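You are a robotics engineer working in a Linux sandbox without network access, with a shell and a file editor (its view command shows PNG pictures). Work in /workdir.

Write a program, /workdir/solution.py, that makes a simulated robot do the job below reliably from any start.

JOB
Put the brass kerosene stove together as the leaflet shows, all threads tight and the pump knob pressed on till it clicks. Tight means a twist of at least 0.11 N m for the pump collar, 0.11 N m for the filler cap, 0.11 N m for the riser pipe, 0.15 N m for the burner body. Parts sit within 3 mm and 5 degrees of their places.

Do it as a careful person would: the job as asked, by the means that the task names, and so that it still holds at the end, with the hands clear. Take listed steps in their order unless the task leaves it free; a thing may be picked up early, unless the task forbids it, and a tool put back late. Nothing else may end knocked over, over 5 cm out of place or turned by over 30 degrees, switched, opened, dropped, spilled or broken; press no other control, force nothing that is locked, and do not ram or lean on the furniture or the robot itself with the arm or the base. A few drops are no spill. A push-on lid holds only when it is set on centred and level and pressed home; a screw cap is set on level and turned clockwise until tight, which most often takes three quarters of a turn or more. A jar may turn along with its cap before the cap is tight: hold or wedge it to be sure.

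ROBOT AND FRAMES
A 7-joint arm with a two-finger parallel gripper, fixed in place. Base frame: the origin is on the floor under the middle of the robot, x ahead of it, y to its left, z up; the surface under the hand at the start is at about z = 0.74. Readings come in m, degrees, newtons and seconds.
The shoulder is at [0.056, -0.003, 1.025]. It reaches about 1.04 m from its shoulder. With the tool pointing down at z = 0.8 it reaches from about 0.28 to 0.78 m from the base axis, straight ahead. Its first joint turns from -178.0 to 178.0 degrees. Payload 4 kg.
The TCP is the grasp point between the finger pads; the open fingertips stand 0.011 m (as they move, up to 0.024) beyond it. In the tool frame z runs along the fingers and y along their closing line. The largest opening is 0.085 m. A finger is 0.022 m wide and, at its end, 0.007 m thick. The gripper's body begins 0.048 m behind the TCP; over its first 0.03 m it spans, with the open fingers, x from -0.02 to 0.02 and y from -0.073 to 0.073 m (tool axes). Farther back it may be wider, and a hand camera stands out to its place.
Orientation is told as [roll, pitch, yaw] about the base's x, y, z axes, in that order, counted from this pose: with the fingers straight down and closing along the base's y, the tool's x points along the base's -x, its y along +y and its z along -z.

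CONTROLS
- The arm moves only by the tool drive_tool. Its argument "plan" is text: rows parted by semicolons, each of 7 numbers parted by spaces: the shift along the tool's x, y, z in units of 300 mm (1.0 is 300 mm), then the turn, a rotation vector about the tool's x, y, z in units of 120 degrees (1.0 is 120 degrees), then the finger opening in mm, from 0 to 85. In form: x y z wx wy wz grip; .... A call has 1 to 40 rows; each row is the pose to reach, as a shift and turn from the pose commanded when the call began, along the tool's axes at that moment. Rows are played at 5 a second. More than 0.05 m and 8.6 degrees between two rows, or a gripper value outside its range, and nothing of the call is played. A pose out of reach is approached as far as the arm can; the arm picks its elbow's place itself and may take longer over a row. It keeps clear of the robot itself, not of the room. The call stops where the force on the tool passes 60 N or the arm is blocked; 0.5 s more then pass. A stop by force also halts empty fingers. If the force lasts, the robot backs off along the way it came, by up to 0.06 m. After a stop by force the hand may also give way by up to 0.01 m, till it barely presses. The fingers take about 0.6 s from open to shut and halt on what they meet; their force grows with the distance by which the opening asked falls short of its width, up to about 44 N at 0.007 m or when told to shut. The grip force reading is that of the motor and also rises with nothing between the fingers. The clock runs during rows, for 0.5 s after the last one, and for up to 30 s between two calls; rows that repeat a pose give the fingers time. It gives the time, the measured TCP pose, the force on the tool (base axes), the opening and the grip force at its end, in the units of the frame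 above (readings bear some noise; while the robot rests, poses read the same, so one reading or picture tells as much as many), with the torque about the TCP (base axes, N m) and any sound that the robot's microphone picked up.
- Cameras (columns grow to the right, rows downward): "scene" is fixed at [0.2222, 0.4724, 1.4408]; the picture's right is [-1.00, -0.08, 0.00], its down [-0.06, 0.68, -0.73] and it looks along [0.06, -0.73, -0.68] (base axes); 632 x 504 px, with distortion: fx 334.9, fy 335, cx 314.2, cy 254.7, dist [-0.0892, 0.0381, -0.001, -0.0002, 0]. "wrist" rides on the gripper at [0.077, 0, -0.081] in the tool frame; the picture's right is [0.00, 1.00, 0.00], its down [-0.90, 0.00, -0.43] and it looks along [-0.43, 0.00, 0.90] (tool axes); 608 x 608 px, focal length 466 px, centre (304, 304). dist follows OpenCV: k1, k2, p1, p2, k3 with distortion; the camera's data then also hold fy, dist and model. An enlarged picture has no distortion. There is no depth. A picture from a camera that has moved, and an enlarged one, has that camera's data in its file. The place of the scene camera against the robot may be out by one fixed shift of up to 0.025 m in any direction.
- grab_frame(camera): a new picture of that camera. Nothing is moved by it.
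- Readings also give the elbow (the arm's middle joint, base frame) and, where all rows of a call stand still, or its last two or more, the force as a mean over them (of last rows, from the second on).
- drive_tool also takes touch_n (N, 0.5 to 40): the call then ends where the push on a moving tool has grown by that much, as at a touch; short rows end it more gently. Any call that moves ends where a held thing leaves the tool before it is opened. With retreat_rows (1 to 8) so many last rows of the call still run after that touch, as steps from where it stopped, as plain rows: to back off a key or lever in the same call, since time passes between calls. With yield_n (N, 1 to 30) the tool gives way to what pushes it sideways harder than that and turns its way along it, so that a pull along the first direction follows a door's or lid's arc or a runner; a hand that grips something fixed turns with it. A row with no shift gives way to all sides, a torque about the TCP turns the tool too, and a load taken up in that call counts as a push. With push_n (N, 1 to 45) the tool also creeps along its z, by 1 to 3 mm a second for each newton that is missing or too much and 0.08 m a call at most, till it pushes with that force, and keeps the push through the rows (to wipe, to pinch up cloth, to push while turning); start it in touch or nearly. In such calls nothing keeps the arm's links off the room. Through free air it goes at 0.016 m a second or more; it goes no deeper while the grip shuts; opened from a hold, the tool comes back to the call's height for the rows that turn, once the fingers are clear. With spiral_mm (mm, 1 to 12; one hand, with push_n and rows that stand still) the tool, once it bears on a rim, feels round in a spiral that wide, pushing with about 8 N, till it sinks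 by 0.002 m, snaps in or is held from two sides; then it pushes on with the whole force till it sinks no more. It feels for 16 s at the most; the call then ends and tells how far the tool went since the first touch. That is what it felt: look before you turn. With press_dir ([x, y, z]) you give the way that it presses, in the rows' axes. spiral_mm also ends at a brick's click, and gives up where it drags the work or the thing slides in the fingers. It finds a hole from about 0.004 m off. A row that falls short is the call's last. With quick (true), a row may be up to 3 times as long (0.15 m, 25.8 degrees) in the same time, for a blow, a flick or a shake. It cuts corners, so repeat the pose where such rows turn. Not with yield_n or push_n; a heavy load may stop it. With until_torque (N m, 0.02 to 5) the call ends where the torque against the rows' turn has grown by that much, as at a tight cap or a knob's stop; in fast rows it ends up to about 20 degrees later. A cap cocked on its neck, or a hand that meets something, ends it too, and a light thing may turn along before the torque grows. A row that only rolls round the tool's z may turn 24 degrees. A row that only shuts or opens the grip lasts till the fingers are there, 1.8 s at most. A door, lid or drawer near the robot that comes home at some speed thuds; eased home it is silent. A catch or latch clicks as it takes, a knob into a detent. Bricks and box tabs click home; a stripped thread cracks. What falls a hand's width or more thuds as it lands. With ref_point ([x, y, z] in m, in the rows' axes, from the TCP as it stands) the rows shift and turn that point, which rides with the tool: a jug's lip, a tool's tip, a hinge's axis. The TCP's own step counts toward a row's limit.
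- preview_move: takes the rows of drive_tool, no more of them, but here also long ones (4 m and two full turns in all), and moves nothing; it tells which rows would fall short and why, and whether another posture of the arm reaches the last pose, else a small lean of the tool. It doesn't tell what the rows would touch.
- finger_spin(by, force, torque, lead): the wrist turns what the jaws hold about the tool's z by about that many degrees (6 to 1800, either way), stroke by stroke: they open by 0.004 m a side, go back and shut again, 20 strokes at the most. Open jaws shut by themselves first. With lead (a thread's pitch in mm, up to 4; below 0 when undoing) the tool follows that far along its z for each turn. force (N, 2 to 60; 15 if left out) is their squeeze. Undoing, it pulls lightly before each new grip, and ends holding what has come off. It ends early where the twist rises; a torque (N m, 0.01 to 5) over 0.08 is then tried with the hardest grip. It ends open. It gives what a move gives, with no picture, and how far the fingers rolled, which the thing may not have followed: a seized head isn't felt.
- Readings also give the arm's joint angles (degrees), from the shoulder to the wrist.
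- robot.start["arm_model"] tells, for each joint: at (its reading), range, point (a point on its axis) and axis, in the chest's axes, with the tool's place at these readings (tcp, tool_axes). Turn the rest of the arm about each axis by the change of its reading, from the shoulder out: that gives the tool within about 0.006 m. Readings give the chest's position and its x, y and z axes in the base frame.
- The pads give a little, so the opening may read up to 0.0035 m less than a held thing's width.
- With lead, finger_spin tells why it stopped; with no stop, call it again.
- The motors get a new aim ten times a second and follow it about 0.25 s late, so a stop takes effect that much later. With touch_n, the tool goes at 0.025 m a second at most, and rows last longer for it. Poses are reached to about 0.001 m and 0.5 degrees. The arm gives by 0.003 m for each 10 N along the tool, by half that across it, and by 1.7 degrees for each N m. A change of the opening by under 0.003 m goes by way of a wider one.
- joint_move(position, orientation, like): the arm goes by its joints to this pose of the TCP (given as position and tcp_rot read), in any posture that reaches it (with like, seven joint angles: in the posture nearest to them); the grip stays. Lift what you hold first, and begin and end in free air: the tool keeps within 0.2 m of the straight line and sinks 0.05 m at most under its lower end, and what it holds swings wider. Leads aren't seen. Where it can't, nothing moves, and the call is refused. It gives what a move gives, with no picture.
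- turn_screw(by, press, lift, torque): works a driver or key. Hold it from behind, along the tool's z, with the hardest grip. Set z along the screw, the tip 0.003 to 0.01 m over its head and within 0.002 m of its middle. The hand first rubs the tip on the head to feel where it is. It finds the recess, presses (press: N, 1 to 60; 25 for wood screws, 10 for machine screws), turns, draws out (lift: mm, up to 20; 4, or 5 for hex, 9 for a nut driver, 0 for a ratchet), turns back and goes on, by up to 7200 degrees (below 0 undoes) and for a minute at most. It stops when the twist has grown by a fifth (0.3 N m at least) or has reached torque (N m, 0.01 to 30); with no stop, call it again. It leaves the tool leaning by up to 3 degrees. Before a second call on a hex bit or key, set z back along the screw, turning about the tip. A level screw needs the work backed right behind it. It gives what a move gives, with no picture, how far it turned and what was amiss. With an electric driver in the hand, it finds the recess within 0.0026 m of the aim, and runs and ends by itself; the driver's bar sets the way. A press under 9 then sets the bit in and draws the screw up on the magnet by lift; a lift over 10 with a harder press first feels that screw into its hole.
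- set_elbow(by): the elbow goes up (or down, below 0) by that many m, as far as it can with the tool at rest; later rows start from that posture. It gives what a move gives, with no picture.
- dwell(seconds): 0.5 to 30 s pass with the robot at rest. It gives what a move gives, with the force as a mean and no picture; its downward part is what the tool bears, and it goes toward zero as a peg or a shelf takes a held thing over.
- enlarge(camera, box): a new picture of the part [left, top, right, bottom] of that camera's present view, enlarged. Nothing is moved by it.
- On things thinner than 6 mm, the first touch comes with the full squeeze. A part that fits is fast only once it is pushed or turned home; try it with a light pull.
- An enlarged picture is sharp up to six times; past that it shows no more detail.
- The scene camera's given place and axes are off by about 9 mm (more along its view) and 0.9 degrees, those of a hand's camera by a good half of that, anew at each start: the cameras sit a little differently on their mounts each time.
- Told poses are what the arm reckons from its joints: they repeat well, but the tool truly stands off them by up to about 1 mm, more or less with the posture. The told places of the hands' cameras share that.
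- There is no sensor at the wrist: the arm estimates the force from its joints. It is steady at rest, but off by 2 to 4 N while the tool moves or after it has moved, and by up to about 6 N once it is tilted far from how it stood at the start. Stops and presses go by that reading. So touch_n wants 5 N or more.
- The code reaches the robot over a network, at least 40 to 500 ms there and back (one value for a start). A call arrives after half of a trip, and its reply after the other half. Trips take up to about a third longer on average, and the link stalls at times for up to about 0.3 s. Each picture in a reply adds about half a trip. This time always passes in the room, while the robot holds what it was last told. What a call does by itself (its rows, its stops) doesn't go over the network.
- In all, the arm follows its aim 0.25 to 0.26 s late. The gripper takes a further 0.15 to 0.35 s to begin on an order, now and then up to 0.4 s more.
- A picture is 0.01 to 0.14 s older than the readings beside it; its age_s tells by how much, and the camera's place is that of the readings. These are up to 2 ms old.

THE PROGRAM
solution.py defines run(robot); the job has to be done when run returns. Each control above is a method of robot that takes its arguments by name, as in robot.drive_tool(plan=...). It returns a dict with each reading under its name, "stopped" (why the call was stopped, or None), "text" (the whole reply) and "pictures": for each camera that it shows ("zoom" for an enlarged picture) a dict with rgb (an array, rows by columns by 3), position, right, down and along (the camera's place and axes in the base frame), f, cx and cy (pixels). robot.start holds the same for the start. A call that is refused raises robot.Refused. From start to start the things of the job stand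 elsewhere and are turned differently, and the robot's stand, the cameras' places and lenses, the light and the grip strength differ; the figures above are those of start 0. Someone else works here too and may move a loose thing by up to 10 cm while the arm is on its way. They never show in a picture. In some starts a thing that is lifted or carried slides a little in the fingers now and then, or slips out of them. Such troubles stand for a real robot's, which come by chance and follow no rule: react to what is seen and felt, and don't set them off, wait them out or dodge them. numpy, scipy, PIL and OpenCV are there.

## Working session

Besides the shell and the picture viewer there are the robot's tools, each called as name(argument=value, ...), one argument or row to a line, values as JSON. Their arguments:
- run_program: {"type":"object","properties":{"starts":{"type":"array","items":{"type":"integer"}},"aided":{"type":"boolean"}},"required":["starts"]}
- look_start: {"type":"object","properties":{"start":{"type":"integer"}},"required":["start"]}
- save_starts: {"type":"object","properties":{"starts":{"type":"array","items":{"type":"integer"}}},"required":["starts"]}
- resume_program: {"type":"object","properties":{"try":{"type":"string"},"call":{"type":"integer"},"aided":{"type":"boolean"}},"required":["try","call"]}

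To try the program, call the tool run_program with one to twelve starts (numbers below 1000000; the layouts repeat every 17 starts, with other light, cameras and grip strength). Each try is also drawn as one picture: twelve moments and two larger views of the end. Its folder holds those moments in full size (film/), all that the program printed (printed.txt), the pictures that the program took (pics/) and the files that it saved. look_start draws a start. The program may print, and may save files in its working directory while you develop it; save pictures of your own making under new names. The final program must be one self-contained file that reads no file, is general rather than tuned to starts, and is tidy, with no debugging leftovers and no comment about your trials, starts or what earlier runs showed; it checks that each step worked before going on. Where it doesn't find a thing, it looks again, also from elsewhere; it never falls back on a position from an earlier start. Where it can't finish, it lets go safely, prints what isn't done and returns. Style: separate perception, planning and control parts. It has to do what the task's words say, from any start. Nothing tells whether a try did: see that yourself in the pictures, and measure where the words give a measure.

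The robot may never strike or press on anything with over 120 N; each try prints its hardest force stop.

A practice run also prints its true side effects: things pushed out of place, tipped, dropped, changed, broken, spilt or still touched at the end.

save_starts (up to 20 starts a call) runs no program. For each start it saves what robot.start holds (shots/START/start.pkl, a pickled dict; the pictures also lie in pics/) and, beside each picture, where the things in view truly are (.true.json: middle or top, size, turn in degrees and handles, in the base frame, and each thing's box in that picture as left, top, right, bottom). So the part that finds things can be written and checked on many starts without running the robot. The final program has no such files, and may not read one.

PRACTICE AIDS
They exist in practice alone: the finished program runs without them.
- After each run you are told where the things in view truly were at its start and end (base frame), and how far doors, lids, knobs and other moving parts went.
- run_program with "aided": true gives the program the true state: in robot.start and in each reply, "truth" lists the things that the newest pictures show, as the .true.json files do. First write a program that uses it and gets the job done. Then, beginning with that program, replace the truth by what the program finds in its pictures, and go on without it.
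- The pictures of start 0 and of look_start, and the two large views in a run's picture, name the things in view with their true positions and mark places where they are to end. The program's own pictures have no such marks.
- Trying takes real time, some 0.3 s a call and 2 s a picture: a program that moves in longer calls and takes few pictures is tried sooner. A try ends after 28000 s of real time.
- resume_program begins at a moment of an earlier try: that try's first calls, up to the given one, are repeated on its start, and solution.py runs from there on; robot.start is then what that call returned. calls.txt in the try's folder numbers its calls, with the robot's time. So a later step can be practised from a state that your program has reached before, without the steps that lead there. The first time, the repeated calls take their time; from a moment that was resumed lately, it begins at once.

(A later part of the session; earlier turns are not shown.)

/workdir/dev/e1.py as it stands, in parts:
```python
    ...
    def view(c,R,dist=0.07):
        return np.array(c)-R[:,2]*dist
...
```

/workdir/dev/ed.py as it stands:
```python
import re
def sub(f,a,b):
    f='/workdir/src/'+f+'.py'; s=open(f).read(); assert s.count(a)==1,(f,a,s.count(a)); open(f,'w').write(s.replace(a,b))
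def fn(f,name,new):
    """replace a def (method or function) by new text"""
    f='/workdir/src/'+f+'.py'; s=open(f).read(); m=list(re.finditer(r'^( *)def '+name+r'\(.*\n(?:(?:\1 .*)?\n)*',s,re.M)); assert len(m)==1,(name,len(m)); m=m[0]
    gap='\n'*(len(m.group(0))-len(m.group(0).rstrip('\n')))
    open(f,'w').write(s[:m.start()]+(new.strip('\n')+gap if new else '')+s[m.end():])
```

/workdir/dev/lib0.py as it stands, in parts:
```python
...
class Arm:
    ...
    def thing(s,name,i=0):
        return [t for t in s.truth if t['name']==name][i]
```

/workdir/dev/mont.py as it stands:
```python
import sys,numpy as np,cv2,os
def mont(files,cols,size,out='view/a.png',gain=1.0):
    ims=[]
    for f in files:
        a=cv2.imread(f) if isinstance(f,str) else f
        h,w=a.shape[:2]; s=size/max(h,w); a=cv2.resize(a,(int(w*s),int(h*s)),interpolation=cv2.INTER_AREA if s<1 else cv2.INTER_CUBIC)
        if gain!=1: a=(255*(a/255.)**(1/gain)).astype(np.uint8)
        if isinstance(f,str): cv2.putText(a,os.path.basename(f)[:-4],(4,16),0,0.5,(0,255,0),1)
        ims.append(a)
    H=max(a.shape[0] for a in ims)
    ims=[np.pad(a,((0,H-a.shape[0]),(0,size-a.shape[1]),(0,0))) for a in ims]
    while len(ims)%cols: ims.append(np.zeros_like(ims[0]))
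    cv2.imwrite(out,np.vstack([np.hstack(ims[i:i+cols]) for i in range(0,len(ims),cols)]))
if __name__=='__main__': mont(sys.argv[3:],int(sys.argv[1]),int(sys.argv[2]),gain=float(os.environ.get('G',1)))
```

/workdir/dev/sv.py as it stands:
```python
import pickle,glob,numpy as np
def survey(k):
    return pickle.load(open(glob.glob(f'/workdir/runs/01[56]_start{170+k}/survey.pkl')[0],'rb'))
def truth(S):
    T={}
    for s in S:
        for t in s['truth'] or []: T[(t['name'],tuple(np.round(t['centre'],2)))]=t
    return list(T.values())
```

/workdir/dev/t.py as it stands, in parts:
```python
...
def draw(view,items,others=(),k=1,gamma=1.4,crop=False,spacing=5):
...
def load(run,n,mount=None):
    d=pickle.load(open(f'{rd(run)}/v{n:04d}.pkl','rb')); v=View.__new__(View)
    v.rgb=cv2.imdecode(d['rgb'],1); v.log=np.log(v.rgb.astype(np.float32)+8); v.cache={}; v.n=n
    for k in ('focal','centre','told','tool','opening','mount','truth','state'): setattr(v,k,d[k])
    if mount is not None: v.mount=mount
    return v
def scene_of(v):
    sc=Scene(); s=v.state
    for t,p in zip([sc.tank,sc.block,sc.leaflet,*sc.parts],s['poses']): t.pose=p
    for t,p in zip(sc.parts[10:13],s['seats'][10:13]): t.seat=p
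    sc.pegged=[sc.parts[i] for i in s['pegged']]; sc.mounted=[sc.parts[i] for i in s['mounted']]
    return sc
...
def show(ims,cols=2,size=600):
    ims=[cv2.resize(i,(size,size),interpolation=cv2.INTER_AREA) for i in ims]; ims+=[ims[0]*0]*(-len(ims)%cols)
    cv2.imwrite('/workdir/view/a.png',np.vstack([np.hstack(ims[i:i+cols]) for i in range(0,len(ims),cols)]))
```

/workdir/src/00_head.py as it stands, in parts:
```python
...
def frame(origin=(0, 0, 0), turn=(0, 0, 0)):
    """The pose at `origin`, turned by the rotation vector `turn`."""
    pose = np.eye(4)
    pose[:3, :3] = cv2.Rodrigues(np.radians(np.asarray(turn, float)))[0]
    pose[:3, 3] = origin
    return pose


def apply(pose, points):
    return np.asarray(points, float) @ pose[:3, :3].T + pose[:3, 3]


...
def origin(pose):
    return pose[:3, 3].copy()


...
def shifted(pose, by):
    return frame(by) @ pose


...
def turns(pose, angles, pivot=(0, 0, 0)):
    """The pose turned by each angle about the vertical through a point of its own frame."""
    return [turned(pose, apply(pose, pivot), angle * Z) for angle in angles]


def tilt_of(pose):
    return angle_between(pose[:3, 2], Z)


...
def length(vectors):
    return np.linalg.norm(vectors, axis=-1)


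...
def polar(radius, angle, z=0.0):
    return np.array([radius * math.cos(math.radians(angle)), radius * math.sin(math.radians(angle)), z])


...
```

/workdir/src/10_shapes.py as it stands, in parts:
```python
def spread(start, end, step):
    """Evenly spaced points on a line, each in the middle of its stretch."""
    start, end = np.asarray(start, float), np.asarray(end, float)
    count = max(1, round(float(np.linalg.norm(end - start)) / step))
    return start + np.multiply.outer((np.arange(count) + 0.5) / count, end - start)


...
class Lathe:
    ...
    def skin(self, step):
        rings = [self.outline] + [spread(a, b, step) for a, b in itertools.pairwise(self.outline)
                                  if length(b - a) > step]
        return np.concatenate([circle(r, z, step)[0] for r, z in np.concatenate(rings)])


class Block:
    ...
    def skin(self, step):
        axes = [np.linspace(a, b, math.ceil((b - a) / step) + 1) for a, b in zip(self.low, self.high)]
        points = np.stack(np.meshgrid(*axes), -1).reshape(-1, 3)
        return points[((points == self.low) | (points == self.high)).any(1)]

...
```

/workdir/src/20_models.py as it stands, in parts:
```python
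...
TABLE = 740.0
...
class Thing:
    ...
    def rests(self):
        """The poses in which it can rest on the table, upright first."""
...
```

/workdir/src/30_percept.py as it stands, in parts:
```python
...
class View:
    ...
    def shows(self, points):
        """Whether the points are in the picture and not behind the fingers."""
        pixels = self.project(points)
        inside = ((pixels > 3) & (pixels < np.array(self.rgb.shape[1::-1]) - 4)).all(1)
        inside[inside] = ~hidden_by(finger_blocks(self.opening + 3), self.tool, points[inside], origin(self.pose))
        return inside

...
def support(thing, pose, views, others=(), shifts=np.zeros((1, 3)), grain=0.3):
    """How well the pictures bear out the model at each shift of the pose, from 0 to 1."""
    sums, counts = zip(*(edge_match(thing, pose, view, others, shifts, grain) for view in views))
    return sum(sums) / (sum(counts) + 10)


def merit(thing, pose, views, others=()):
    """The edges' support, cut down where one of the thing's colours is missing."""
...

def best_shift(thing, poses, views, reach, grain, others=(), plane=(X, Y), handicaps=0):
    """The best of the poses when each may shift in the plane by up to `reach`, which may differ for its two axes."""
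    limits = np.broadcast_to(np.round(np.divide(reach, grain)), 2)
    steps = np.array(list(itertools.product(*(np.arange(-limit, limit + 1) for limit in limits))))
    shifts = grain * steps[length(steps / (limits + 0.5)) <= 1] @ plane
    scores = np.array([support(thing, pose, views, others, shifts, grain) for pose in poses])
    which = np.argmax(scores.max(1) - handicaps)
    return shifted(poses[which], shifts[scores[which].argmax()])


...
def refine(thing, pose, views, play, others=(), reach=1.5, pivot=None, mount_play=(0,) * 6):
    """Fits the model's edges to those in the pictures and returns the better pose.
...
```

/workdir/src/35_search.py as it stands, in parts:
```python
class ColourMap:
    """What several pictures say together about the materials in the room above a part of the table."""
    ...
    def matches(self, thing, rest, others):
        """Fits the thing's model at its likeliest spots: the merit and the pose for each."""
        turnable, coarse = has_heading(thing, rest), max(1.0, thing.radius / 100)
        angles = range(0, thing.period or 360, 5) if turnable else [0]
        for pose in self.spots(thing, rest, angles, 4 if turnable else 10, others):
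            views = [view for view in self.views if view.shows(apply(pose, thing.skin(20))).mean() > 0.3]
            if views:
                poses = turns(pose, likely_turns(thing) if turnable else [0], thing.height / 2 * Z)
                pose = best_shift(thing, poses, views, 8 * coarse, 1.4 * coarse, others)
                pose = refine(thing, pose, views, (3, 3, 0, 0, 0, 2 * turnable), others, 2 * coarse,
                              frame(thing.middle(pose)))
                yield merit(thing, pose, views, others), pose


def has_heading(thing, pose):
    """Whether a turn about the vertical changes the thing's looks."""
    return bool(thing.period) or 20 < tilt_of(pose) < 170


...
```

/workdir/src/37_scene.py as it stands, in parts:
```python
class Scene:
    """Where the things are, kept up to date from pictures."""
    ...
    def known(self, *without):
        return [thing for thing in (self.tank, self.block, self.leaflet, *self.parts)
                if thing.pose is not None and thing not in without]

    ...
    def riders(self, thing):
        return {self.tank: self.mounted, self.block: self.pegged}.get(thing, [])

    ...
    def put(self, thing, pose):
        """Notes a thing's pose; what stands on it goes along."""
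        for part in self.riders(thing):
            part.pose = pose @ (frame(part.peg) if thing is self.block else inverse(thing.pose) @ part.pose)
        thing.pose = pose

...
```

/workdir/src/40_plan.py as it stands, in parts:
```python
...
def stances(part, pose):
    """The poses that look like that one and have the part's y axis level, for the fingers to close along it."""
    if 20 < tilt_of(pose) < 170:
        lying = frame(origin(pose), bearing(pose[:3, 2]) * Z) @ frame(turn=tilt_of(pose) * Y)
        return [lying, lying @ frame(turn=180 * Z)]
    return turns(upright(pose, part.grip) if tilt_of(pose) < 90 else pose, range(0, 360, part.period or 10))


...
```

run_program(
  starts=[1,2,6,7,10,11],
  aided=true,
)

```text
start 1: the program ran to its end; ended at 614 s after 364 calls; force stops 0; side effects: stove riser on the floor; stove shield on the floor; picture: runs/026_start1/film.png
truly, at the start (base frame, m): stove tank middle [0.505, 0.186, 0.803], turned -49.0 degrees; pump rod middle [0.422, 0.379, 0.79], turned -18.0 degrees; spirit cup middle [0.698, 0.139, 0.747], turned -117.0 degrees; burner thimble middle [0.677, 0.042, 0.748], turned 29.0 degrees; flame cap middle [0.364, 0.239, 0.752], turned 64.0 degrees; wind shield middle [0.205, 0.38, 0.765], turned 41.0 degrees; stove leg middle [0.38, 0.393, 0.835], turned -18.0 degrees; stove leg middle [0.337, 0.407, 0.835], turned -18.0 degrees; stove leg middle [0.294, 0.421, 0.835], turned -18.0 degrees; pan ring middle [0.909, 0.088, 0.75], turned 12.0 degrees; filler cap middle [0.543, -0.016, 0.75], turned 78.0 degrees; riser pipe middle [0.465, 0.366, 0.809], turned -18.0 degrees; pump collar middle [0.585, -0.077, 0.748], turned 69.0 degrees; burner body middle [0.721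, -0.017, 0.761], turned -19.0 degrees; pump knob middle [0.373, 0.101, 0.753], turned -139.0 degrees
truly, at the end (base frame, m): stove tank middle [0.505, 0.186, 0.803], turned -49.0 degrees; pump rod middle [0.36, 0.301, 0.747], turned 143.0 degrees; spirit cup middle [0.482, 0.169, 0.818], turned -80.0 degrees; burner thimble middle [0.651, 0.141, 0.748], turned 133.0 degrees; flame cap middle [0.504, 0.187, 0.836], turned 56.0 degrees; stove leg middle [0.418, 0.141, 0.745], turned 5.0 degrees; stove leg middle [0.433, 0.5, 0.745], turned 86.0 degrees; stove leg middle [0.451, 0.267, 0.783], turned 52.0 degrees; pan ring middle [0.851, 0.099, 0.75], turned 2.0 degrees; filler cap middle [0.515, 0.041, 0.75], turned 68.0 degrees; riser pipe middle [0.544, -0.021, 0.012], turned -119.0 degrees; pump collar middle [0.549, 0.025, 0.748], turned 63.0 degrees; pump knob middle [0.475, -0.031, 0.752], turned -50.0 degrees; idli plate middle [0.864, -0.27, 0.754], turned -45.0 degrees; idli plate middle [1.047, -0.22, 0.754], turned -45.0 degrees; leaflet middle [0.677, 0.483, 0.873], turned -43.0 degrees

start 2: the program ran to its end; ended at 592 s after 353 calls; force stops 0; side effects: stove inner on the floor; stove shield on the floor; picture: runs/026_start2/film.png
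truly, at the start (base frame, m): stove tank middle [0.564, 0.142, 0.803], turned 99.0 degrees; spirit cup middle [0.737, -0.129, 0.747], turned -131.0 degrees; burner thimble middle [0.72, -0.024, 0.748], turned -58.0 degrees; flame cap middle [0.34, 0.212, 0.752], turned 168.0 degrees; wind shield middle [0.415, 0.53, 0.765], turned -35.0 degrees; stove leg middle [0.408, 0.378, 0.835], turned -39.0 degrees; stove leg middle [0.373, 0.406, 0.835], turned -39.0 degrees; stove leg middle [0.338, 0.434, 0.835], turned -39.0 degrees; pan ring middle [0.882, 0.023, 0.75], turned -59.0 degrees; filler cap middle [0.664, -0.07, 0.75], turned 12.0 degrees; riser pipe middle [0.478, 0.321, 0.809], turned -39.0 degrees; pump collar middle [0.39, 0.26, 0.748], turned 92.0 degrees; burner body middle [0.799, 0.176, 0.761], turned -48.0 degrees; pump knob middle [0.794, -0.225, 0.753], turned 142.0 degrees
truly, at the end (base frame, m): stove tank middle [0.564, 0.142, 0.803], turned 99.0 degrees; spirit cup middle [0.713, -0.109, 0.747], turned -136.0 degrees; flame cap middle [0.444, 0.104, 0.752], turned -72.0 degrees; wind shield middle [0.147, 0.289, 0.025], turned -114.0 degrees; stove leg middle [0.408, 0.378, 0.835], turned -37.0 degrees; stove leg middle [0.398, 0.196, 0.745], turned 179.0 degrees; stove leg middle [0.42, 0.173, 0.745], turned 174.0 degrees; pan ring middle [0.827, 0.039, 0.75], turned -53.0 degrees; filler cap middle [0.689, -0.056, 0.75], turned 83.0 degrees; riser pipe middle [0.467, 0.344, 0.8], turned 27.0 degrees; pump collar middle [0.38, 0.253, 0.748], turned 91.0 degrees; burner body middle [0.531, 0.131, 0.832], turned -35.0 degrees; pump knob middle [0.626, 0.016, 0.752], turned -108.0 degrees; idli plate middle [0.935, -0.27, 0.754], turned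 -45.0 degrees; idli plate middle [1.118, -0.22, 0.754], turned -45.0 degrees

start 6: the program ran to its end; ended at 596 s after 353 calls; force stops 0; side effects: stove filler on the floor; stove outer on the floor; stove cup is still touched; stove leg was dropped, not set down; stove ring was dropped, not set down; stove shield was dropped, not set down; picture: runs/026_start6/film.png
truly, at the start (base frame, m): stove tank middle [0.324, 0.336, 0.803], turned -42.0 degrees; pump rod middle [0.186, 0.528, 0.79], turned -18.0 degrees; spirit cup middle [0.493, 0.389, 0.747], turned 142.0 degrees; burner thimble middle [0.433, 0.103, 0.748], turned 38.0 degrees; flame cap middle [0.073, 0.409, 0.752], turned -48.0 degrees; wind shield middle [0.355, 0.571, 0.765], turned -159.0 degrees; stove leg middle [0.144, 0.542, 0.835], turned -18.0 degrees; stove leg middle [0.101, 0.556, 0.835], turned -18.0 degrees; stove leg middle [0.058, 0.57, 0.835], turned -18.0 degrees; pan ring middle [0.759, 0.335, 0.75], turned -160.0 degrees; filler cap middle [0.474, 0.265, 0.75], turned -167.0 degrees; riser pipe middle [0.229, 0.513, 0.809], turned -18.0 degrees; pump collar middle [0.489, 0.095, 0.748], turned -50.0 degrees; burner body middle [0.602, 0.112, 0.761], turned -122.0 degrees; pump knob middle [0.365, 0.127, 0.753], turned 62.0 degrees; peg block middle [0.143, 0.542, 0.764], turned 162.0 degrees
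truly, at the end (base frame, m): stove tank middle [0.324, 0.336, 0.803], turned -42.0 degrees; pump rod middle [0.301, 0.546, 0.747], turned 121.0 degrees; burner thimble middle [0.358, 0.126, 0.752], turned -148.0 degrees; wind shield middle [0.359, 0.492, 0.765], turned -150.0 degrees; stove leg middle [0.207, 0.346, 0.745], turned -6.0 degrees; stove leg middle [0.463, 0.241, 0.745], turned -143.0 degrees; stove leg middle [0.315, 0.461, 0.745], turned -96.0 degrees; pan ring middle [0.412, 0.376, 0.795], turned -70.0 degrees; riser pipe middle [0.265, 0.435, 0.752], turned -112.0 degrees; pump collar middle [0.449, 0.02, 0.748], turned -55.0 degrees; pump knob middle [0.375, 0.097, 0.753], turned 64.0 degrees; leaflet middle [0.506, 0.68, 0.873], turned -45.0 degrees; peg block middle [0.144, 0.542, 0.764], turned 161.0 degrees

start 7: the program ran to its end; ended at 557 s after 350 calls; force stops 0; side effects: stove filler on the floor; picture: runs/026_start7/film.png
truly, at the start (base frame, m): stove tank middle [0.469, -0.203, 0.803], turned -87.0 degrees; pump rod middle [0.565, 0.0, 0.79], turned -82.0 degrees; flame cap middle [0.402, 0.028, 0.752], turned -86.0 degrees; wind shield middle [0.305, -0.155, 0.765], turned -105.0 degrees; stove leg middle [0.559, 0.044, 0.835], turned -82.0 degrees; stove leg middle [0.552, 0.089, 0.835], turned -82.0 degrees; stove leg middle [0.546, 0.134, 0.835], turned -82.0 degrees; pan ring middle [0.575, -0.518, 0.75], turned -89.0 degrees; riser pipe middle [0.571, -0.045, 0.809], turned -82.0 degrees; peg block middle [0.559, 0.044, 0.764], turned 98.0 degrees; leaflet middle [0.768, -0.099, 0.873], turned -96.0 degrees
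truly, at the end (base frame, m): stove tank middle [0.469, -0.203, 0.803], turned -87.0 degrees; spirit cup middle [0.414, -0.293, 0.747], turned 129.0 degrees; flame cap middle [0.448, -0.095, 0.752], turned -90.0 degrees; wind shield middle [0.352, -0.142, 0.765], turned -98.0 degrees; stove leg middle [0.376, -0.192, 0.745], turned 141.0 degrees; stove leg middle [0.483, -0.032, 0.745], turned -11.0 degrees; pan ring middle [0.477, -0.224, 0.824], turned -87.0 degrees; pump collar middle [0.493, -0.253, 0.817], turned 147.0 degrees; burner body middle [0.488, -0.372, 0.761], turned -170.0 degrees; pump knob middle [0.401, -0.258, 0.752], turned 73.0 degrees; leaflet middle [0.768, -0.099, 0.873], turned -96.0 degrees; peg block middle [0.558, 0.044, 0.764], turned 98.0 degrees

start 10: the program ran to its end; ended at 573 s after 354 calls; force stops 0; side effects: stove riser on the floor; stove leg was dropped, not set down; stove ring was dropped, not set down; stove riser was dropped, not set down; stove shield was dropped, not set down; picture: runs/026_start10/film.png
truly, at the start (base frame, m): stove tank middle [0.417, 0.278, 0.803], turned -144.0 degrees; pump rod middle [0.286, 0.54, 0.79], turned -45.0 degrees; spirit cup middle [0.529, -0.003, 0.747], turned -83.0 degrees; burner thimble middle [0.558, 0.112, 0.748], turned -149.0 degrees; flame cap middle [0.148, 0.44, 0.752], turned 1.0 degrees; wind shield middle [0.345, 0.622, 0.765], turned -114.0 degrees; stove leg middle [0.254, 0.572, 0.835], turned -45.0 degrees; stove leg middle [0.223, 0.604, 0.835], turned -45.0 degrees; stove leg middle [0.191, 0.636, 0.835], turned -45.0 degrees; pan ring middle [0.778, 0.249, 0.75], turned 104.0 degrees; filler cap middle [0.541, 0.403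, 0.75], turned 122.0 degrees; riser pipe middle [0.317, 0.507, 0.809], turned -45.0 degrees; pump collar middle [0.471, 0.092, 0.748], turned 174.0 degrees; burner body middle [0.478, 0.47, 0.761], turned -162.0 degrees; pump knob middle [0.64, 0.052, 0.753], turned 109.0 degrees
truly, at the end (base frame, m): stove tank middle [0.417, 0.278, 0.803], turned -144.0 degrees; pump rod middle [0.286, 0.539, 0.79], turned -75.0 degrees; spirit cup middle [0.507, 0.023, 0.747], turned -74.0 degrees; burner thimble middle [0.545, 0.127, 0.748], turned -143.0 degrees; flame cap middle [0.118, 0.375, 0.752], turned -96.0 degrees; wind shield middle [0.296, 0.419, 0.771], turned -155.0 degrees; stove leg middle [0.16, 0.498, 0.745], turned -50.0 degrees; stove leg middle [0.22, 0.491, 0.751], turned 23.0 degrees; stove leg middle [0.426, 0.443, 0.745], turned -118.0 degrees; pan ring middle [0.632, 0.256, 0.75], turned 98.0 degrees; filler cap middle [0.531, 0.424, 0.75], turned 129.0 degrees; pump collar middle [0.572, 0.047, 0.755], turned 26.0 degrees; burner body middle [0.37, 0.499, 0.761], turned -173.0 degrees; pump knob middle [0.46, 0.128, 0.753], turned 135.0 degrees; leaflet middle [0.584, 0.643, 0.873], turned -38.0 degrees; idli plate middle [0.758, -0.093, 0.754], turned -45.0 degrees

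start 11: the program ran to its end; ended at 621 s after 370 calls; force stops 0; side effects: none; picture: runs/026_start11/film.png
truly, at the start (base frame, m): stove tank middle [0.456, -0.128, 0.803], turned 116.0 degrees; pump rod middle [0.437, 0.107, 0.79], turned -96.0 degrees; spirit cup middle [0.37, -0.314, 0.747], turned 157.0 degrees; burner thimble middle [0.463, -0.362, 0.748], turned -133.0 degrees; flame cap middle [0.315, 0.075, 0.752], turned -163.0 degrees; wind shield middle [0.585, 0.092, 0.765], turned 177.0 degrees; stove leg middle [0.441, 0.152, 0.835], turned -96.0 degrees; stove leg middle [0.446, 0.197, 0.835], turned -96.0 degrees; stove leg middle [0.451, 0.242, 0.835], turned -96.0 degrees; pan ring middle [0.611, -0.476, 0.75], turned -3.0 degrees; filler cap middle [0.304, -0.414, 0.75], turned 28.0 degrees; riser pipe middle [0.432, 0.063, 0.809], turned -96.0 degrees; pump collar middle [0.451, -0.528, 0.748], turned -140.0 degrees; burner body middle [0.553, -0.297, 0.761], turned 13.0 degrees; pump knob middle [0.286, -0.132, 0.753], turned 175.0 degrees; idli plate middle [0.37, -0.652, 0.754], turned -90.0 degrees
truly, at the end (base frame, m): stove tank middle [0.456, -0.128, 0.803], turned 115.0 degrees; pump rod middle [0.415, -0.029, 0.747], turned -33.0 degrees; spirit cup middle [0.391, -0.265, 0.747], turned 155.0 degrees; burner thimble middle [0.454, -0.297, 0.748], turned -134.0 degrees; flame cap middle [0.326, 0.051, 0.752], turned -175.0 degrees; wind shield middle [0.525, 0.029, 0.765], turned 180.0 degrees; stove leg middle [0.486, 0.015, 0.745], turned -166.0 degrees; stove leg middle [0.324, -0.106, 0.745], turned 174.0 degrees; stove leg middle [0.441, 0.042, 0.793], turned 176.0 degrees; pan ring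 middle [0.611, -0.474, 0.75], turned -4.0 degrees; filler cap middle [0.364, -0.225, 0.755], turned 44.0 degrees; riser pipe middle [0.558, -0.05, 0.752], turned -88.0 degrees; pump collar middle [0.417, -0.194, 0.814], turned 93.0 degrees; burner body middle [0.558, -0.343, 0.761], turned 52.0 degrees; pump knob middle [0.282, -0.166, 0.753], turned 103.0 degrees; idli plate middle [0.535, -0.746, 0.754], turned -90.0 degrees
```

```bash
cd /workdir && export OMP_NUM_THREADS=1 && cat > dev/d1.py <<'E'
exec(open('/workdir/dev/t.py').read())
import collections; R=collections.defaultdict(list)
for d in sorted(glob.glob('runs/026_*')):
    for o in pickle.load(open(d+'/drops.pkl','rb')):
        p=Scene().parts[o['index']] if 0 else None
        h=o['at'][2]-740; dt=length((o['at']-o['tank'])[:2])
        s='none' if o['c'] is None else 'FLOOR' if o['c'][2]<700 else f"m{length((o['c']-o['at'])[:2]):.0f} t{o['truth']['tilt']} f{o['truth']['foot_top_z'][0]*1000-740:.0f} r{length((o['c']-o['tank'])[:2]):.0f}"+('' if length(o['c']-o['c0'])<2 else ' MOVING%.0f'%length(o['c']-o['c0']))
        R[o['name']].append(f"[{d[14:]}: h{h:.0f} d{dt:.0f} > {s}]")
for n in R: print(n,*R[n])
E
python3 dev/d1.py; grep -h "NOTE\|left the" runs/026_*/log.txt | grep -v " \. drive" | cut -c1-120
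```

```text
filler cap [1: h155 d112 > m46 t0 f0 r154] [10: h60 d180 > m24 t0 f0 r189] [11: h130 d43 > m134 t90 f-4 r122] [2: h93 d154 > m92 t180 f0 r242] [6: h131 d65 > FLOOR] [7: h131 d72 > FLOOR]
riser pipe [1: h149 d15 > FLOOR] [10: h149 d16 > FLOOR] [11: h175 d125 > m131 t89 f-1 r140] [2: h170 d125 > m98 t89 f42 r223] [6: h171 d15 > m117 t89 f-6 r114] [7: h170 d113 > m94 t89 f42 r206]
pump rod [1: h205 d68 > m122 t91 f-2 r187] [10: h239 d284 > m21 t0 f6 r304] [11: h203 d62 > m49 t91 f-2 r110] [2: h203 d71 > m110 t91 f-2 r170] [6: h203 d67 > m76 t0 f70 r31] [7: h101 d218 > m2 t0 f6 r219]
pump collar [1: h149 d140 > m33 t0 f0 r173] [10: h187 d68 > m280 t90 f-5 r266] [11: h194 d41 > m100 t166 f61 r66] [2: h159 d179 > m23 t0 f0 r199] [7: h200 d57 > m53 t12 f65 r53]
spirit cup [1: h177 d28 > m13 t0 f70 r39] [10: h95 d204 > m55 t0 f0 r259] [11: h115 d98 > m46 t0 f0 r142] [2: h97 d216 > m80 t0 f0 r296] [6: h177 d27 > m73 t77 f-10 r95] [7: h152 d82 > m35 t0 f0 r112]
burner body [1: h191 d18 > m121 t142 f-13 r106] [10: h193 d19 > m232 t142 f-12 r224] [11: h166 d31 > m207 t142 f-13 r237] [2: h191 d19 > m4 t0 f70 r23] [6: h110 d244 > m146 t63 f-15 r386] [7: h143 d136 > m35 t0 f0 r170]
burner thimble [1: h195 d19 > m141 t0 f0 r148] [10: h113 d131 > m55 t0 f0 r186] [11: h133 d112 > m51 t0 f0 r163] [2: h208 d16 > FLOOR] [6: h208 d14 > m211 t90 f-2 r220] [7: h208 d14 > m87 t180 f60 r99]
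flame cap [1: h220 d17 > m4 t10 f81 r14] [10: h118 d212 > m123 t180 f0 r325] [11: h124 d156 > m65 t0 f0 r221] [2: h205 d35 > m82 t180 f0 r114] [6: h119 d172 > FLOOR] [7: h192 d54 > m48 t0 f0 r102]
wind shield [1: h239 d30 > FLOOR] [10: h229 d29 > m148 t90 f-12 r158] [11: h147 d150 > m29 t0 f0 r178] [2: h230 d166 > FLOOR] [6: h214 d20 > m136 t0 f0 r147] [7: h190 d79 > m63 t0 f0 r141]
pump knob [1: h159 d96 > m150 t73 f-9 r229] [10: h188 d54 > m122 t0 f0 r145] [11: h127 d98 > m92 t180 f0 r167] [2: h142 d178 > m42 t71 f-9 r144] [6: h115 d198 > m52 t0 f0 r251] [7: h167 d117 > m22 t77 f-9 r96]
stove leg [1: h194 d97 > m31 t90 f-2 r109] [1: h292 d278 > m134 t90 f-2 r316] [1: h184 d90 > m32 t64 f-2 r96] [10: h218 d334 > m101 t107 f-4 r334] [10: h234 d294 > m96 t90 f-1 r350] [10: h191 d108 > m227 t94 f-2 r302] [11: h235 d154 > m1 t90 f0 r155] [11: h184 d110 > m41 t90 f0 r126] [11: h160 d213 > m37 t90 f46 r177] [2: h293 d277 > m3 t0 f6 r278] [2: h184 d97 > m72 t90 f-1 r154] [2: h173 d113 > m29 t90 f-2 r136] [6: h187 d101 > m76 t90 f-1 r126] [6: h207 d76 > m99 t90 f-2 r166] [6: h184 d85 > m45 t90 f-2 r118] [7: h195 d87 > m39 t90 f0 r104] [7: h290 d300 > m101 t108 f-5 r274] [7: h165 d211 > m55 t90 f-1 r170]
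pan ring [1: h138 d302 > m50 t0 f0 r351] [10: h166 d147 > m61 t0 f0 r208] [11: h61 d372 > m6 t0 f0 r377] [2: h154 d254 > m40 t0 f0 r293] [6: h245 d2 > m85 t29 f-2 r85] [7: h244 d1 > m23 t10 f54 r22]
48 TROUBLE in grasp the hand didn't get there: stopped in row 7: the held thing left the tool; the commanded pose is now
48 NOTE the hand didn't get there: stopped in row 7: the held thing left the tool; the commanded pose is now the measure
352 TROUBLE in grasp the hand didn't get there: stopped in row 6: the held thing left the tool; the commanded pose is no
352 NOTE the hand didn't get there: stopped in row 6: the held thing left the tool; the commanded pose is now the measur
107 NOTE the fingers missed the pump collar
81 TROUBLE in grasp the hand didn't get there: stopped in row 6: the held thing left the tool; the commanded pose is now
81 NOTE the hand didn't get there: stopped in row 6: the held thing left the tool; the commanded pose is now the measure
```

```bash
cd /workdir && export OMP_NUM_THREADS=1 && grep -l "NOTE the hand" runs/026_*/log.txt; cat > dev/d2.py <<'E'
exec(open('/workdir/dev/t.py').read())
I=[]
for d in sorted(glob.glob('runs/026_*')):
    for o in pickle.load(open(d+'/drops.pkl','rb')):
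        if o['near'] and (o['truth']['tilt']>5 or o['truth']['foot_top_z'][0]>.75) and not(o['name']=='stove leg' and o['truth']['tilt']==90 and o['c'][2]<750):
            v=load(d[5:],o['near'][len(o['near'])//2]); im=cv2.resize(draw(v,[]),(230,230),interpolation=cv2.INTER_AREA); cv2.putText(im,f"{d[14:]}:{o['index']} t{o['truth']['tilt']}",(3,14),0,.5,(0,255,0),1); I.append((o['index'],im))
I.sort(key=lambda a:a[0]); show([i[1] for i in I],8,230)
for p in Scene().parts[:11]: print(p.name,[round(tilt_of(r)) for r in p.rests()])
E
python3 dev/d2.py
```

```text
runs/026_start10/log.txt
runs/026_start11/log.txt
runs/026_start7/log.txt
filler cap [0, 91, 180]
riser pipe [0, 90, 180]
pump rod [0, 91, 180]
pump collar [0, 91, 180]
spirit cup [0, 78, 180]
burner body [0, 67, 90, 144, 180]
burner thimble [0, 90, 180]
flame cap [0, 90, 175]
wind shield [0, 90, 180]
pump knob [0, 74, 135, 180]
stove leg [0, 90, 180]
```

View /workdir/view/a.png

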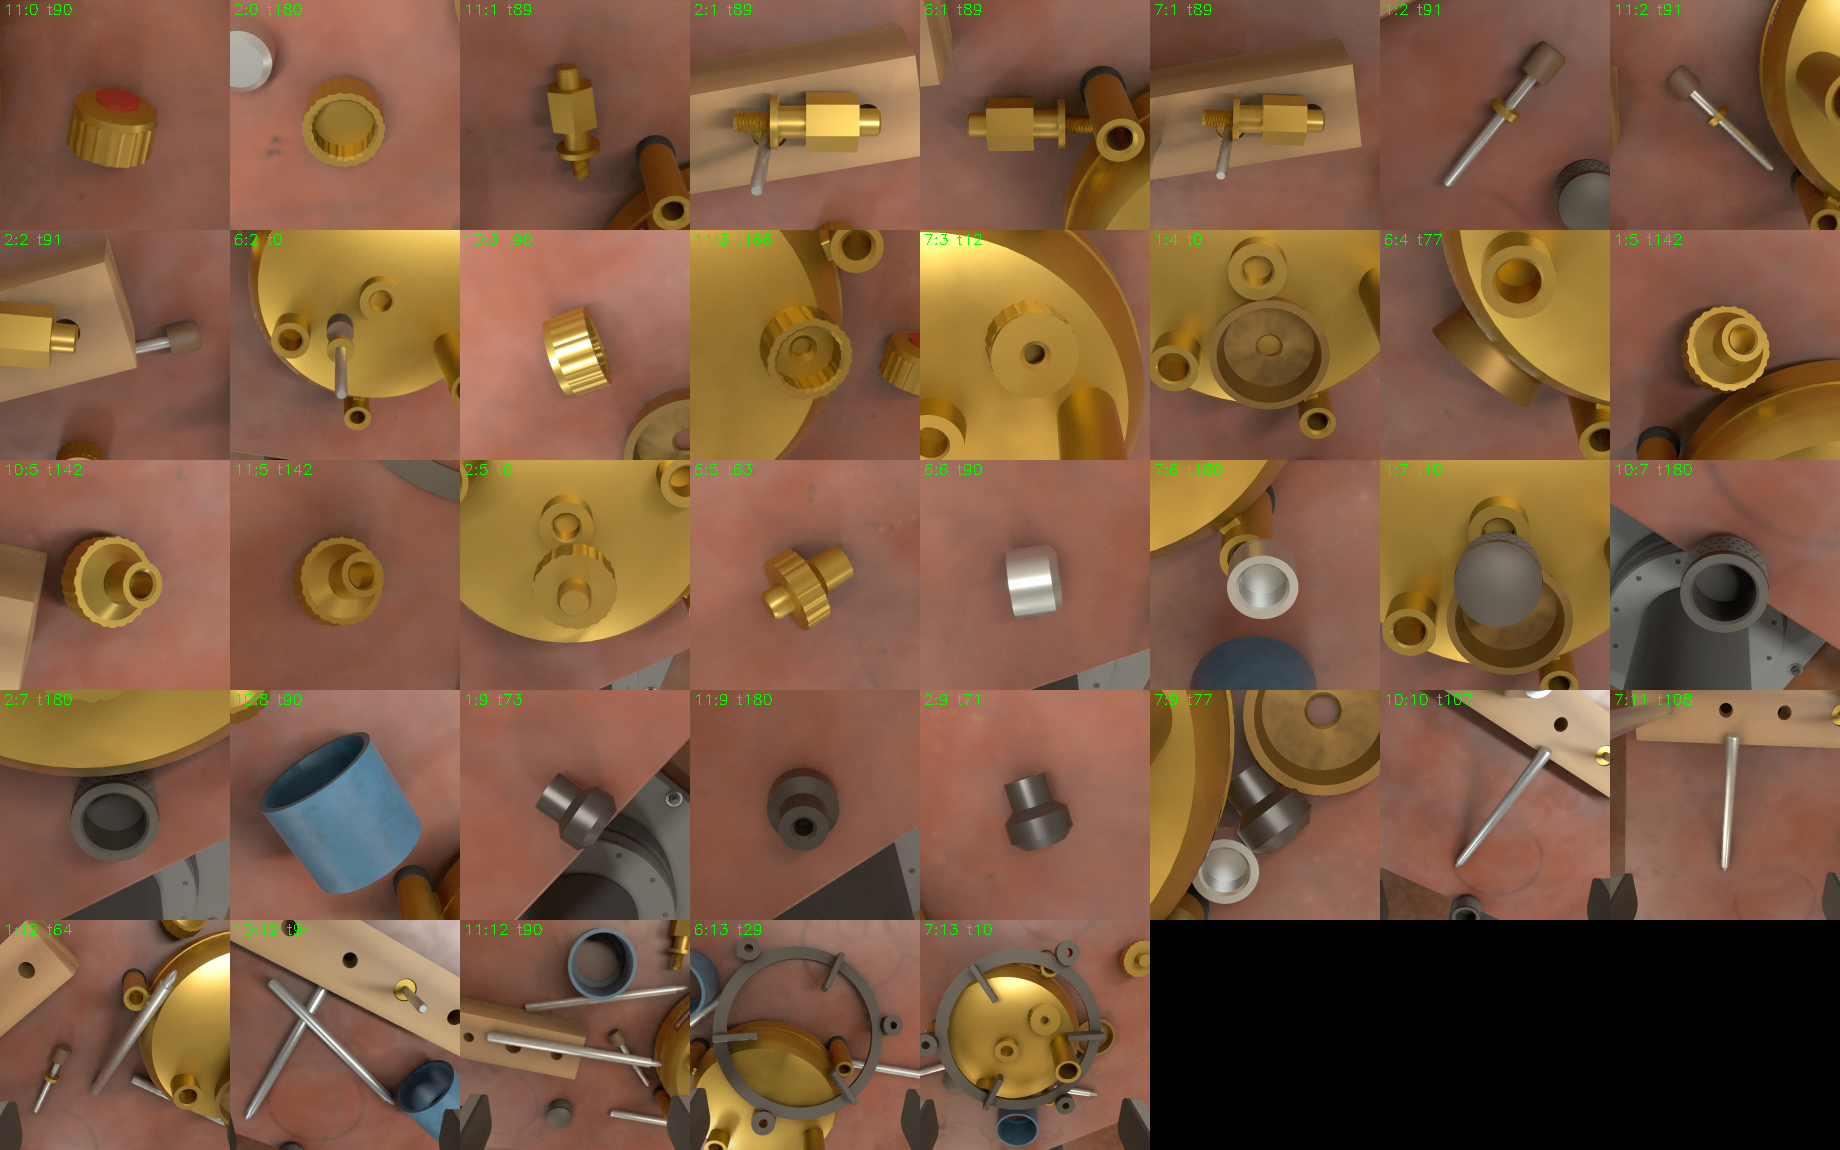

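```bash
cd /workdir && export OMP_NUM_THREADS=1 && cp -r src /tmp/src_v2 && python3 - <<'E'
import sys; sys.path.append('dev')
from ed import *
fn('30_percept','best_shift','''
def ranked(thing, poses, views, reach, grain, others=(), axes=(X, Y), handicaps=0):
    """The poses, the best supported first, each shifted to its best place within `reach` along the axes."""
    limits = np.broadcast_to(np.round(np.divide(reach, grain)), len(axes))
    steps = np.array(list(itertools.product(*(np.arange(-limit, limit + 1) for limit in limits))))
    shifts = grain * steps[length(steps / (limits + 0.5)) <= 1] @ axes
    scores = np.array([support(thing, pose, views, others, shifts, grain) for pose in poses])
    return [shifted(poses[i], shifts[scores[i].argmax()]) for i in np.argsort(handicaps - scores.max(1))]


def best_shift(*arguments, **options):
    return ranked(*arguments, **options)[0]
''')
fn('35_search','matches','''
    def matches(self, thing, rest, others, fallen=False):
        """Fits the thing's model at its likeliest spots: the merit and the pose for each."""
        turnable, coarse = has_heading(thing, rest), max(1.0, thing.radius / 100)
        angles = range(0, thing.period or 360, 5) if turnable else [0]
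        for pose in self.spots(thing, rest, angles, 4 if thing.period else 10, others):
            views = showing(self.views, thing, pose)
            if views:
                poses = turns(pose, likely_turns(thing) if turnable else [0], thing.height / 2 * Z)
                poses += [end_for_end(thing, pose) for pose in poses if turnable and thing.extent > 40 > thing.radius]
                pose = best_shift(thing, poses, views, 8 * coarse, 1.4 * coarse, others)
                yield polish(thing, pose, views, others, 2 * coarse, fallen and len(views) > 1)


def showing(views, thing, pose):
    return [view for view in views if view.shows(apply(pose, thing.skin(20))).mean() > 0.3]


def end_for_end(thing, pose):
    return pose @ frame(thing.height * Z, 180 * X)


def polish(thing, pose, views, others, reach, free):
    """Refines the pose, on the level or else freely: the merit and the pose."""
    for _ in range(1 + free):
        if free:
            pose = refine(thing, pose, views, (2, 2, 2, 6, 6, 2 * bool(thing.period)), others, reach,
                          pose @ frame(thing.height / 2 * Z))
        else:
            pose = refine(thing, pose, views, (3, 3, 0, 0, 0, 2 * has_heading(thing, pose)), others, reach,
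                          frame(thing.middle(pose)))
    return merit(thing, pose, views, others), pose


def propped(part):
    """Poses of a long or wide part that leans on something, or lies on top of it."""
    flat = part.rests()[0 if part.period else 1]
    poses = [flat @ frame(turn=roll * Z) for roll in range(0, part.period or 1, 20)]
    poses = [frame(turn=slope * Y) @ pose for pose in poses for slope in (9, 18, 27, 38)]
    poses = [shifted(pose, (TABLE - apply(pose, part.skin())[:, 2].min()) * Z) for pose in poses]
    return poses + [shifted(flat, height * Z) for height in (48, 70)]


def perched(part, perch, views, others):
    """Fits the part round a spot on top of another thing, where colours don't tell: merits and poses."""
    poses = [pose for rest in part.rests() for pose in turns(
        shifted(rest, perch - TABLE * Z), likely_turns(part, True) if has_heading(part, rest) else [0], part.height / 2 * Z)]
    views = showing(views, part, poses[0])
    if len(views) > 1:
        for pose in ranked(part, poses, views, (30, 30, 5), 2.5, (), (X, Y, Z))[:3]:
            yield polish(part, pose, views, others, 3, True)


def tumbled(part, guess):
    """Poses with the guess's middle: all ways up for a squat part, and small changes for another."""
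    middle = part.height / 2 * Z
    if part.extent > 42:
        leans = list(itertools.product((-4, 0, 4), (-4, 0, 4), [0]))
        return [pose @ frame(middle, lean) @ frame(-middle) for pose in (guess, end_for_end(part, guess)) for lean in leans]
    return [frame(part.middle(guess), heading * Z) @ frame(turn=tilt * Y) @ frame(-middle) for tilt in range(0, 181, 15)
            for heading in spread(0, 360, 15 / max(math.sin(math.radians(tilt)), 0.01))]
''')
fn('35_search','likely_turns','''
def likely_turns(thing, unknown=False):
    """By how much its heading may be off, if that is unknown or else taken from its patch of colour."""
    if unknown or thing.extent < 40 or thing.name == "tank":
        return np.arange(0, 360, 300 / max(thing.extent, 25))
    return range(-5, 6)
''')
sub('35_search','20 < tilt_of(pose) < 170','4 < tilt_of(pose) < 174')
fn('37_scene','find','''
    def find(self, thing, colours):
        """Looks for the thing, standing on the table, all over the colour map; tells whether it was found."""
        matches = colours.matches(thing, frame(TABLE * Z), self.known(thing, *self.riders(thing)))
        score, pose = max(matches, key=lambda match: match[0], default=(0, None))
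        if score < self.FOUND:
            return False
        if thing is self.block:
            pose = max(turns(pose, (0, 180)), key=lambda block: sum(
                support(part, block @ frame(part.peg), colours.views, grain=1.5)[0] for part in self.pegged))
        self.put(thing, pose)
        self.places.append(origin(pose))
        return True

    def perches(self):
        """Spots on top of the tank and the peg block."""
        spots = [apply(self.tank.pose, polar(45, angle, 67)) for angle in range(0, 360, 60)]
        if self.block.pose is not None:
            spots += [apply(self.block.pose, (x, 0, self.block.height)) for x in range(-90, 91, 45)]
        return spots

    def suspects(self, part, colours):
        """Poses in which the part may have come to rest after a fall, the likeliest first."""
        others = self.known(part)
        rests = part.rests() + (propped(part) if part.extent > 42 else [])
        matches = [match for rest in rests for match in colours.matches(part, rest, others, True)]
        if part.extent < 50:
            matches += [match for perch in self.perches() for match in perched(part, perch, colours.views, others)]
        poses = []
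        for score, pose in sorted(matches, key=lambda match: -match[0]):
            if score > 0.2 and all(length(part.middle(pose) - part.middle(other)) > 20 for other in poses):
                poses.append(pose)
        return poses

    def make_out(self, part, guess, views):
        """Tells from close views whether the part is about there, and notes how it lies."""
        others = self.known(part)
        poses = ranked(part, tumbled(part, guess), views, 8, 2, others, (X, Y, Z))[:8]
        score, pose = max((polish(part, pose, views, others, 2, True) for pose in [guess, *poses]),
                          key=lambda match: match[0])
        if score > self.FOUND:
            part.pose = pose
        return score > self.FOUND
''')
E
cat > dev/d3.py <<'E'
"""replay the search for dropped parts"""
exec(open('/workdir/dev/t.py').read())
sel=os.environ.get('SEL','').split()
for d in sum([sorted(glob.glob('runs/%03d_start%s'%(int(a.split('_')[0]),a.split('_')[1]))) for a in sys.argv[1:]],[]):
    for o in pickle.load(open(d+'/drops.pkl','rb')):
        key=f"{d[14:]}:{o['index']}"
        if not o['near'] or (sel and key not in sel): continue
        if not sel and o['truth']['tilt']==0 and o['truth']['foot_top_z'][0]<.75 and o['index']%3: continue
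        far=[load(d[5:],n) for n in o['far']]; near=[load(d[5:],n) for n in o['near']]; sc=scene_of(far[0]); p=sc.parts[o['index']]; ot=sc.known(p); t0=time.time()
        S=sc.suspects(p,ColourMap(far,np.array([*o['at'][:2],TABLE]),300)); t1=time.time()
        D=[length(p.middle(s)-o['c']) for s in S]; k=next((i for i,x in enumerate(D) if x<(25 if p.period else 12)),None)
        out=f"{key} {p.name} t{o['truth']['tilt']} z{o['c'][2]-740:.0f}: rank {k} merits {[round(float(merit(p,s,showing(far,p,s),ot)),2) for s in S[:3]]} {t1-t0:.0f}s"
        g=S[k] if k is not None else frame(o['c']-p.height/2*Z)
        sc.FOUND=-1; sc.make_out(p,g,near); out+=f" | t{tilt_of(g):.0f}>{tilt_of(p.pose):.0f} err {(p.middle()-o['c']).round()} m {merit(p,p.pose,near,ot):.2f} {time.time()-t1:.0f}s"
        print(out,flush=True); pickle.dump(p.pose,open(f"{d}/fit{o['index']}.pkl",'wb'))
E
(timeout 560 python3 dev/d3.py 26_1 > /tmp/a.txt 2>&1 & timeout 560 python3 dev/d3.py 26_11 > /tmp/b.txt 2>&1; wait); cat /tmp/a.txt /tmp/b.txt
```

```text
1:0 filler cap t0 z10: rank 0 merits [0.84, 0.27, 0.27] 8s | t0>0 err [ 1.  1. -1.] m 0.80 3s
1:2 pump rod t91 z7: rank 1 merits [0.47, 0.47] 23s | t91>93 err [-2.  1. -0.] m 0.20 1s
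1:3 pump collar t0 z8: rank 0 merits [0.84, 0.63, 0.39] 7s | t1>0 err [-0.  1.  0.] m 0.81 2s
1:4 spirit cup t0 z78: rank 0 merits [0.76, 0.35, 0.25] 11s | t0>1 err [-1.  1. -1.] m 0.65 4s
1:5 burner body t142 z21: rank 0 merits [0.76, 0.32, 0.29] 31s | t143>143 err [ 1.  1. -0.] m 0.59 4s
1:6 burner thimble t0 z8: rank 0 merits [0.77, 0.31, 0.3] 6s | t0>0 err [-0.  1.  0.] m 0.78 2s
1:7 flame cap t10 z96: rank None merits [0.46, 0.46, 0.34] 6s | t0>10 err [0. 2. 0.] m 0.86 3s
1:9 pump knob t73 z12: rank 0 merits [0.53, 0.38, 0.26] 9s | t72>73 err [0. 1. 0.] m 0.57 2s
1:10 stove leg t90 z5: rank 0 merits [0.51, 0.32, 0.32] 13s | t90>90 err [-1.  1. -1.] m 0.60 1s
1:11 stove leg t90 z5: rank 0 merits [0.5, 0.31, 0.31] 9s | t90>90 err [-0.  1. -0.] m 0.54 1s
1:12 stove leg t64 z43: rank None merits [0.53, 0.43, 0.38] 9s | t0>175 err [ 2. -2.  9.] m 0.02 1s
11:0 filler cap t90 z15: rank 0 merits [0.54, 0.42, 0.26] 8s | t92>90 err [ 1. -1.  0.] m 0.57 3s
11:1 riser pipe t89 z12: rank 1 merits [0.32, 0.26, 0.25] 13s | t89>89 err [ 1. -1. -0.] m 0.54 3s
11:2 pump rod t91 z7: rank None merits [] 17s | t0>172 err [-2.  3. -2.] m 0.06 1s
11:3 pump collar t166 z74: rank 0 merits [0.44, 0.39, 0.36] 9s | t177>166 err [ 0. -1. -0.] m 0.51 4s
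11:5 burner body t142 z21: rank 0 merits [0.6, 0.26, 0.25] 27s | t142>143 err [ 1. -1. -0.] m 0.49 3s
11:6 burner thimble t0 z8: rank 0 merits [0.67] 4s | t0>0 err [ 1. -2.  0.] m 0.73 2s
11:9 pump knob t180 z13: rank 0 merits [0.65, 0.32, 0.26] 10s | t179>180 err [ 0. -1.  1.] m 0.79 2s
11:10 stove leg t90 z5: rank 0 merits [0.53, 0.35, 0.33] 10s | t90>90 err [ 1. -1. -0.] m 0.49 1s
11:11 stove leg t90 z5: rank 0 merits [0.58, 0.39, 0.32] 14s | t90>90 err [ 0. -2. -0.] m 0.53 1s
11:12 stove leg t90 z53: rank None merits [0.59, 0.48, 0.45] 11s | t0>180 err [-0.  4.  4.] m 0.12 1s
```

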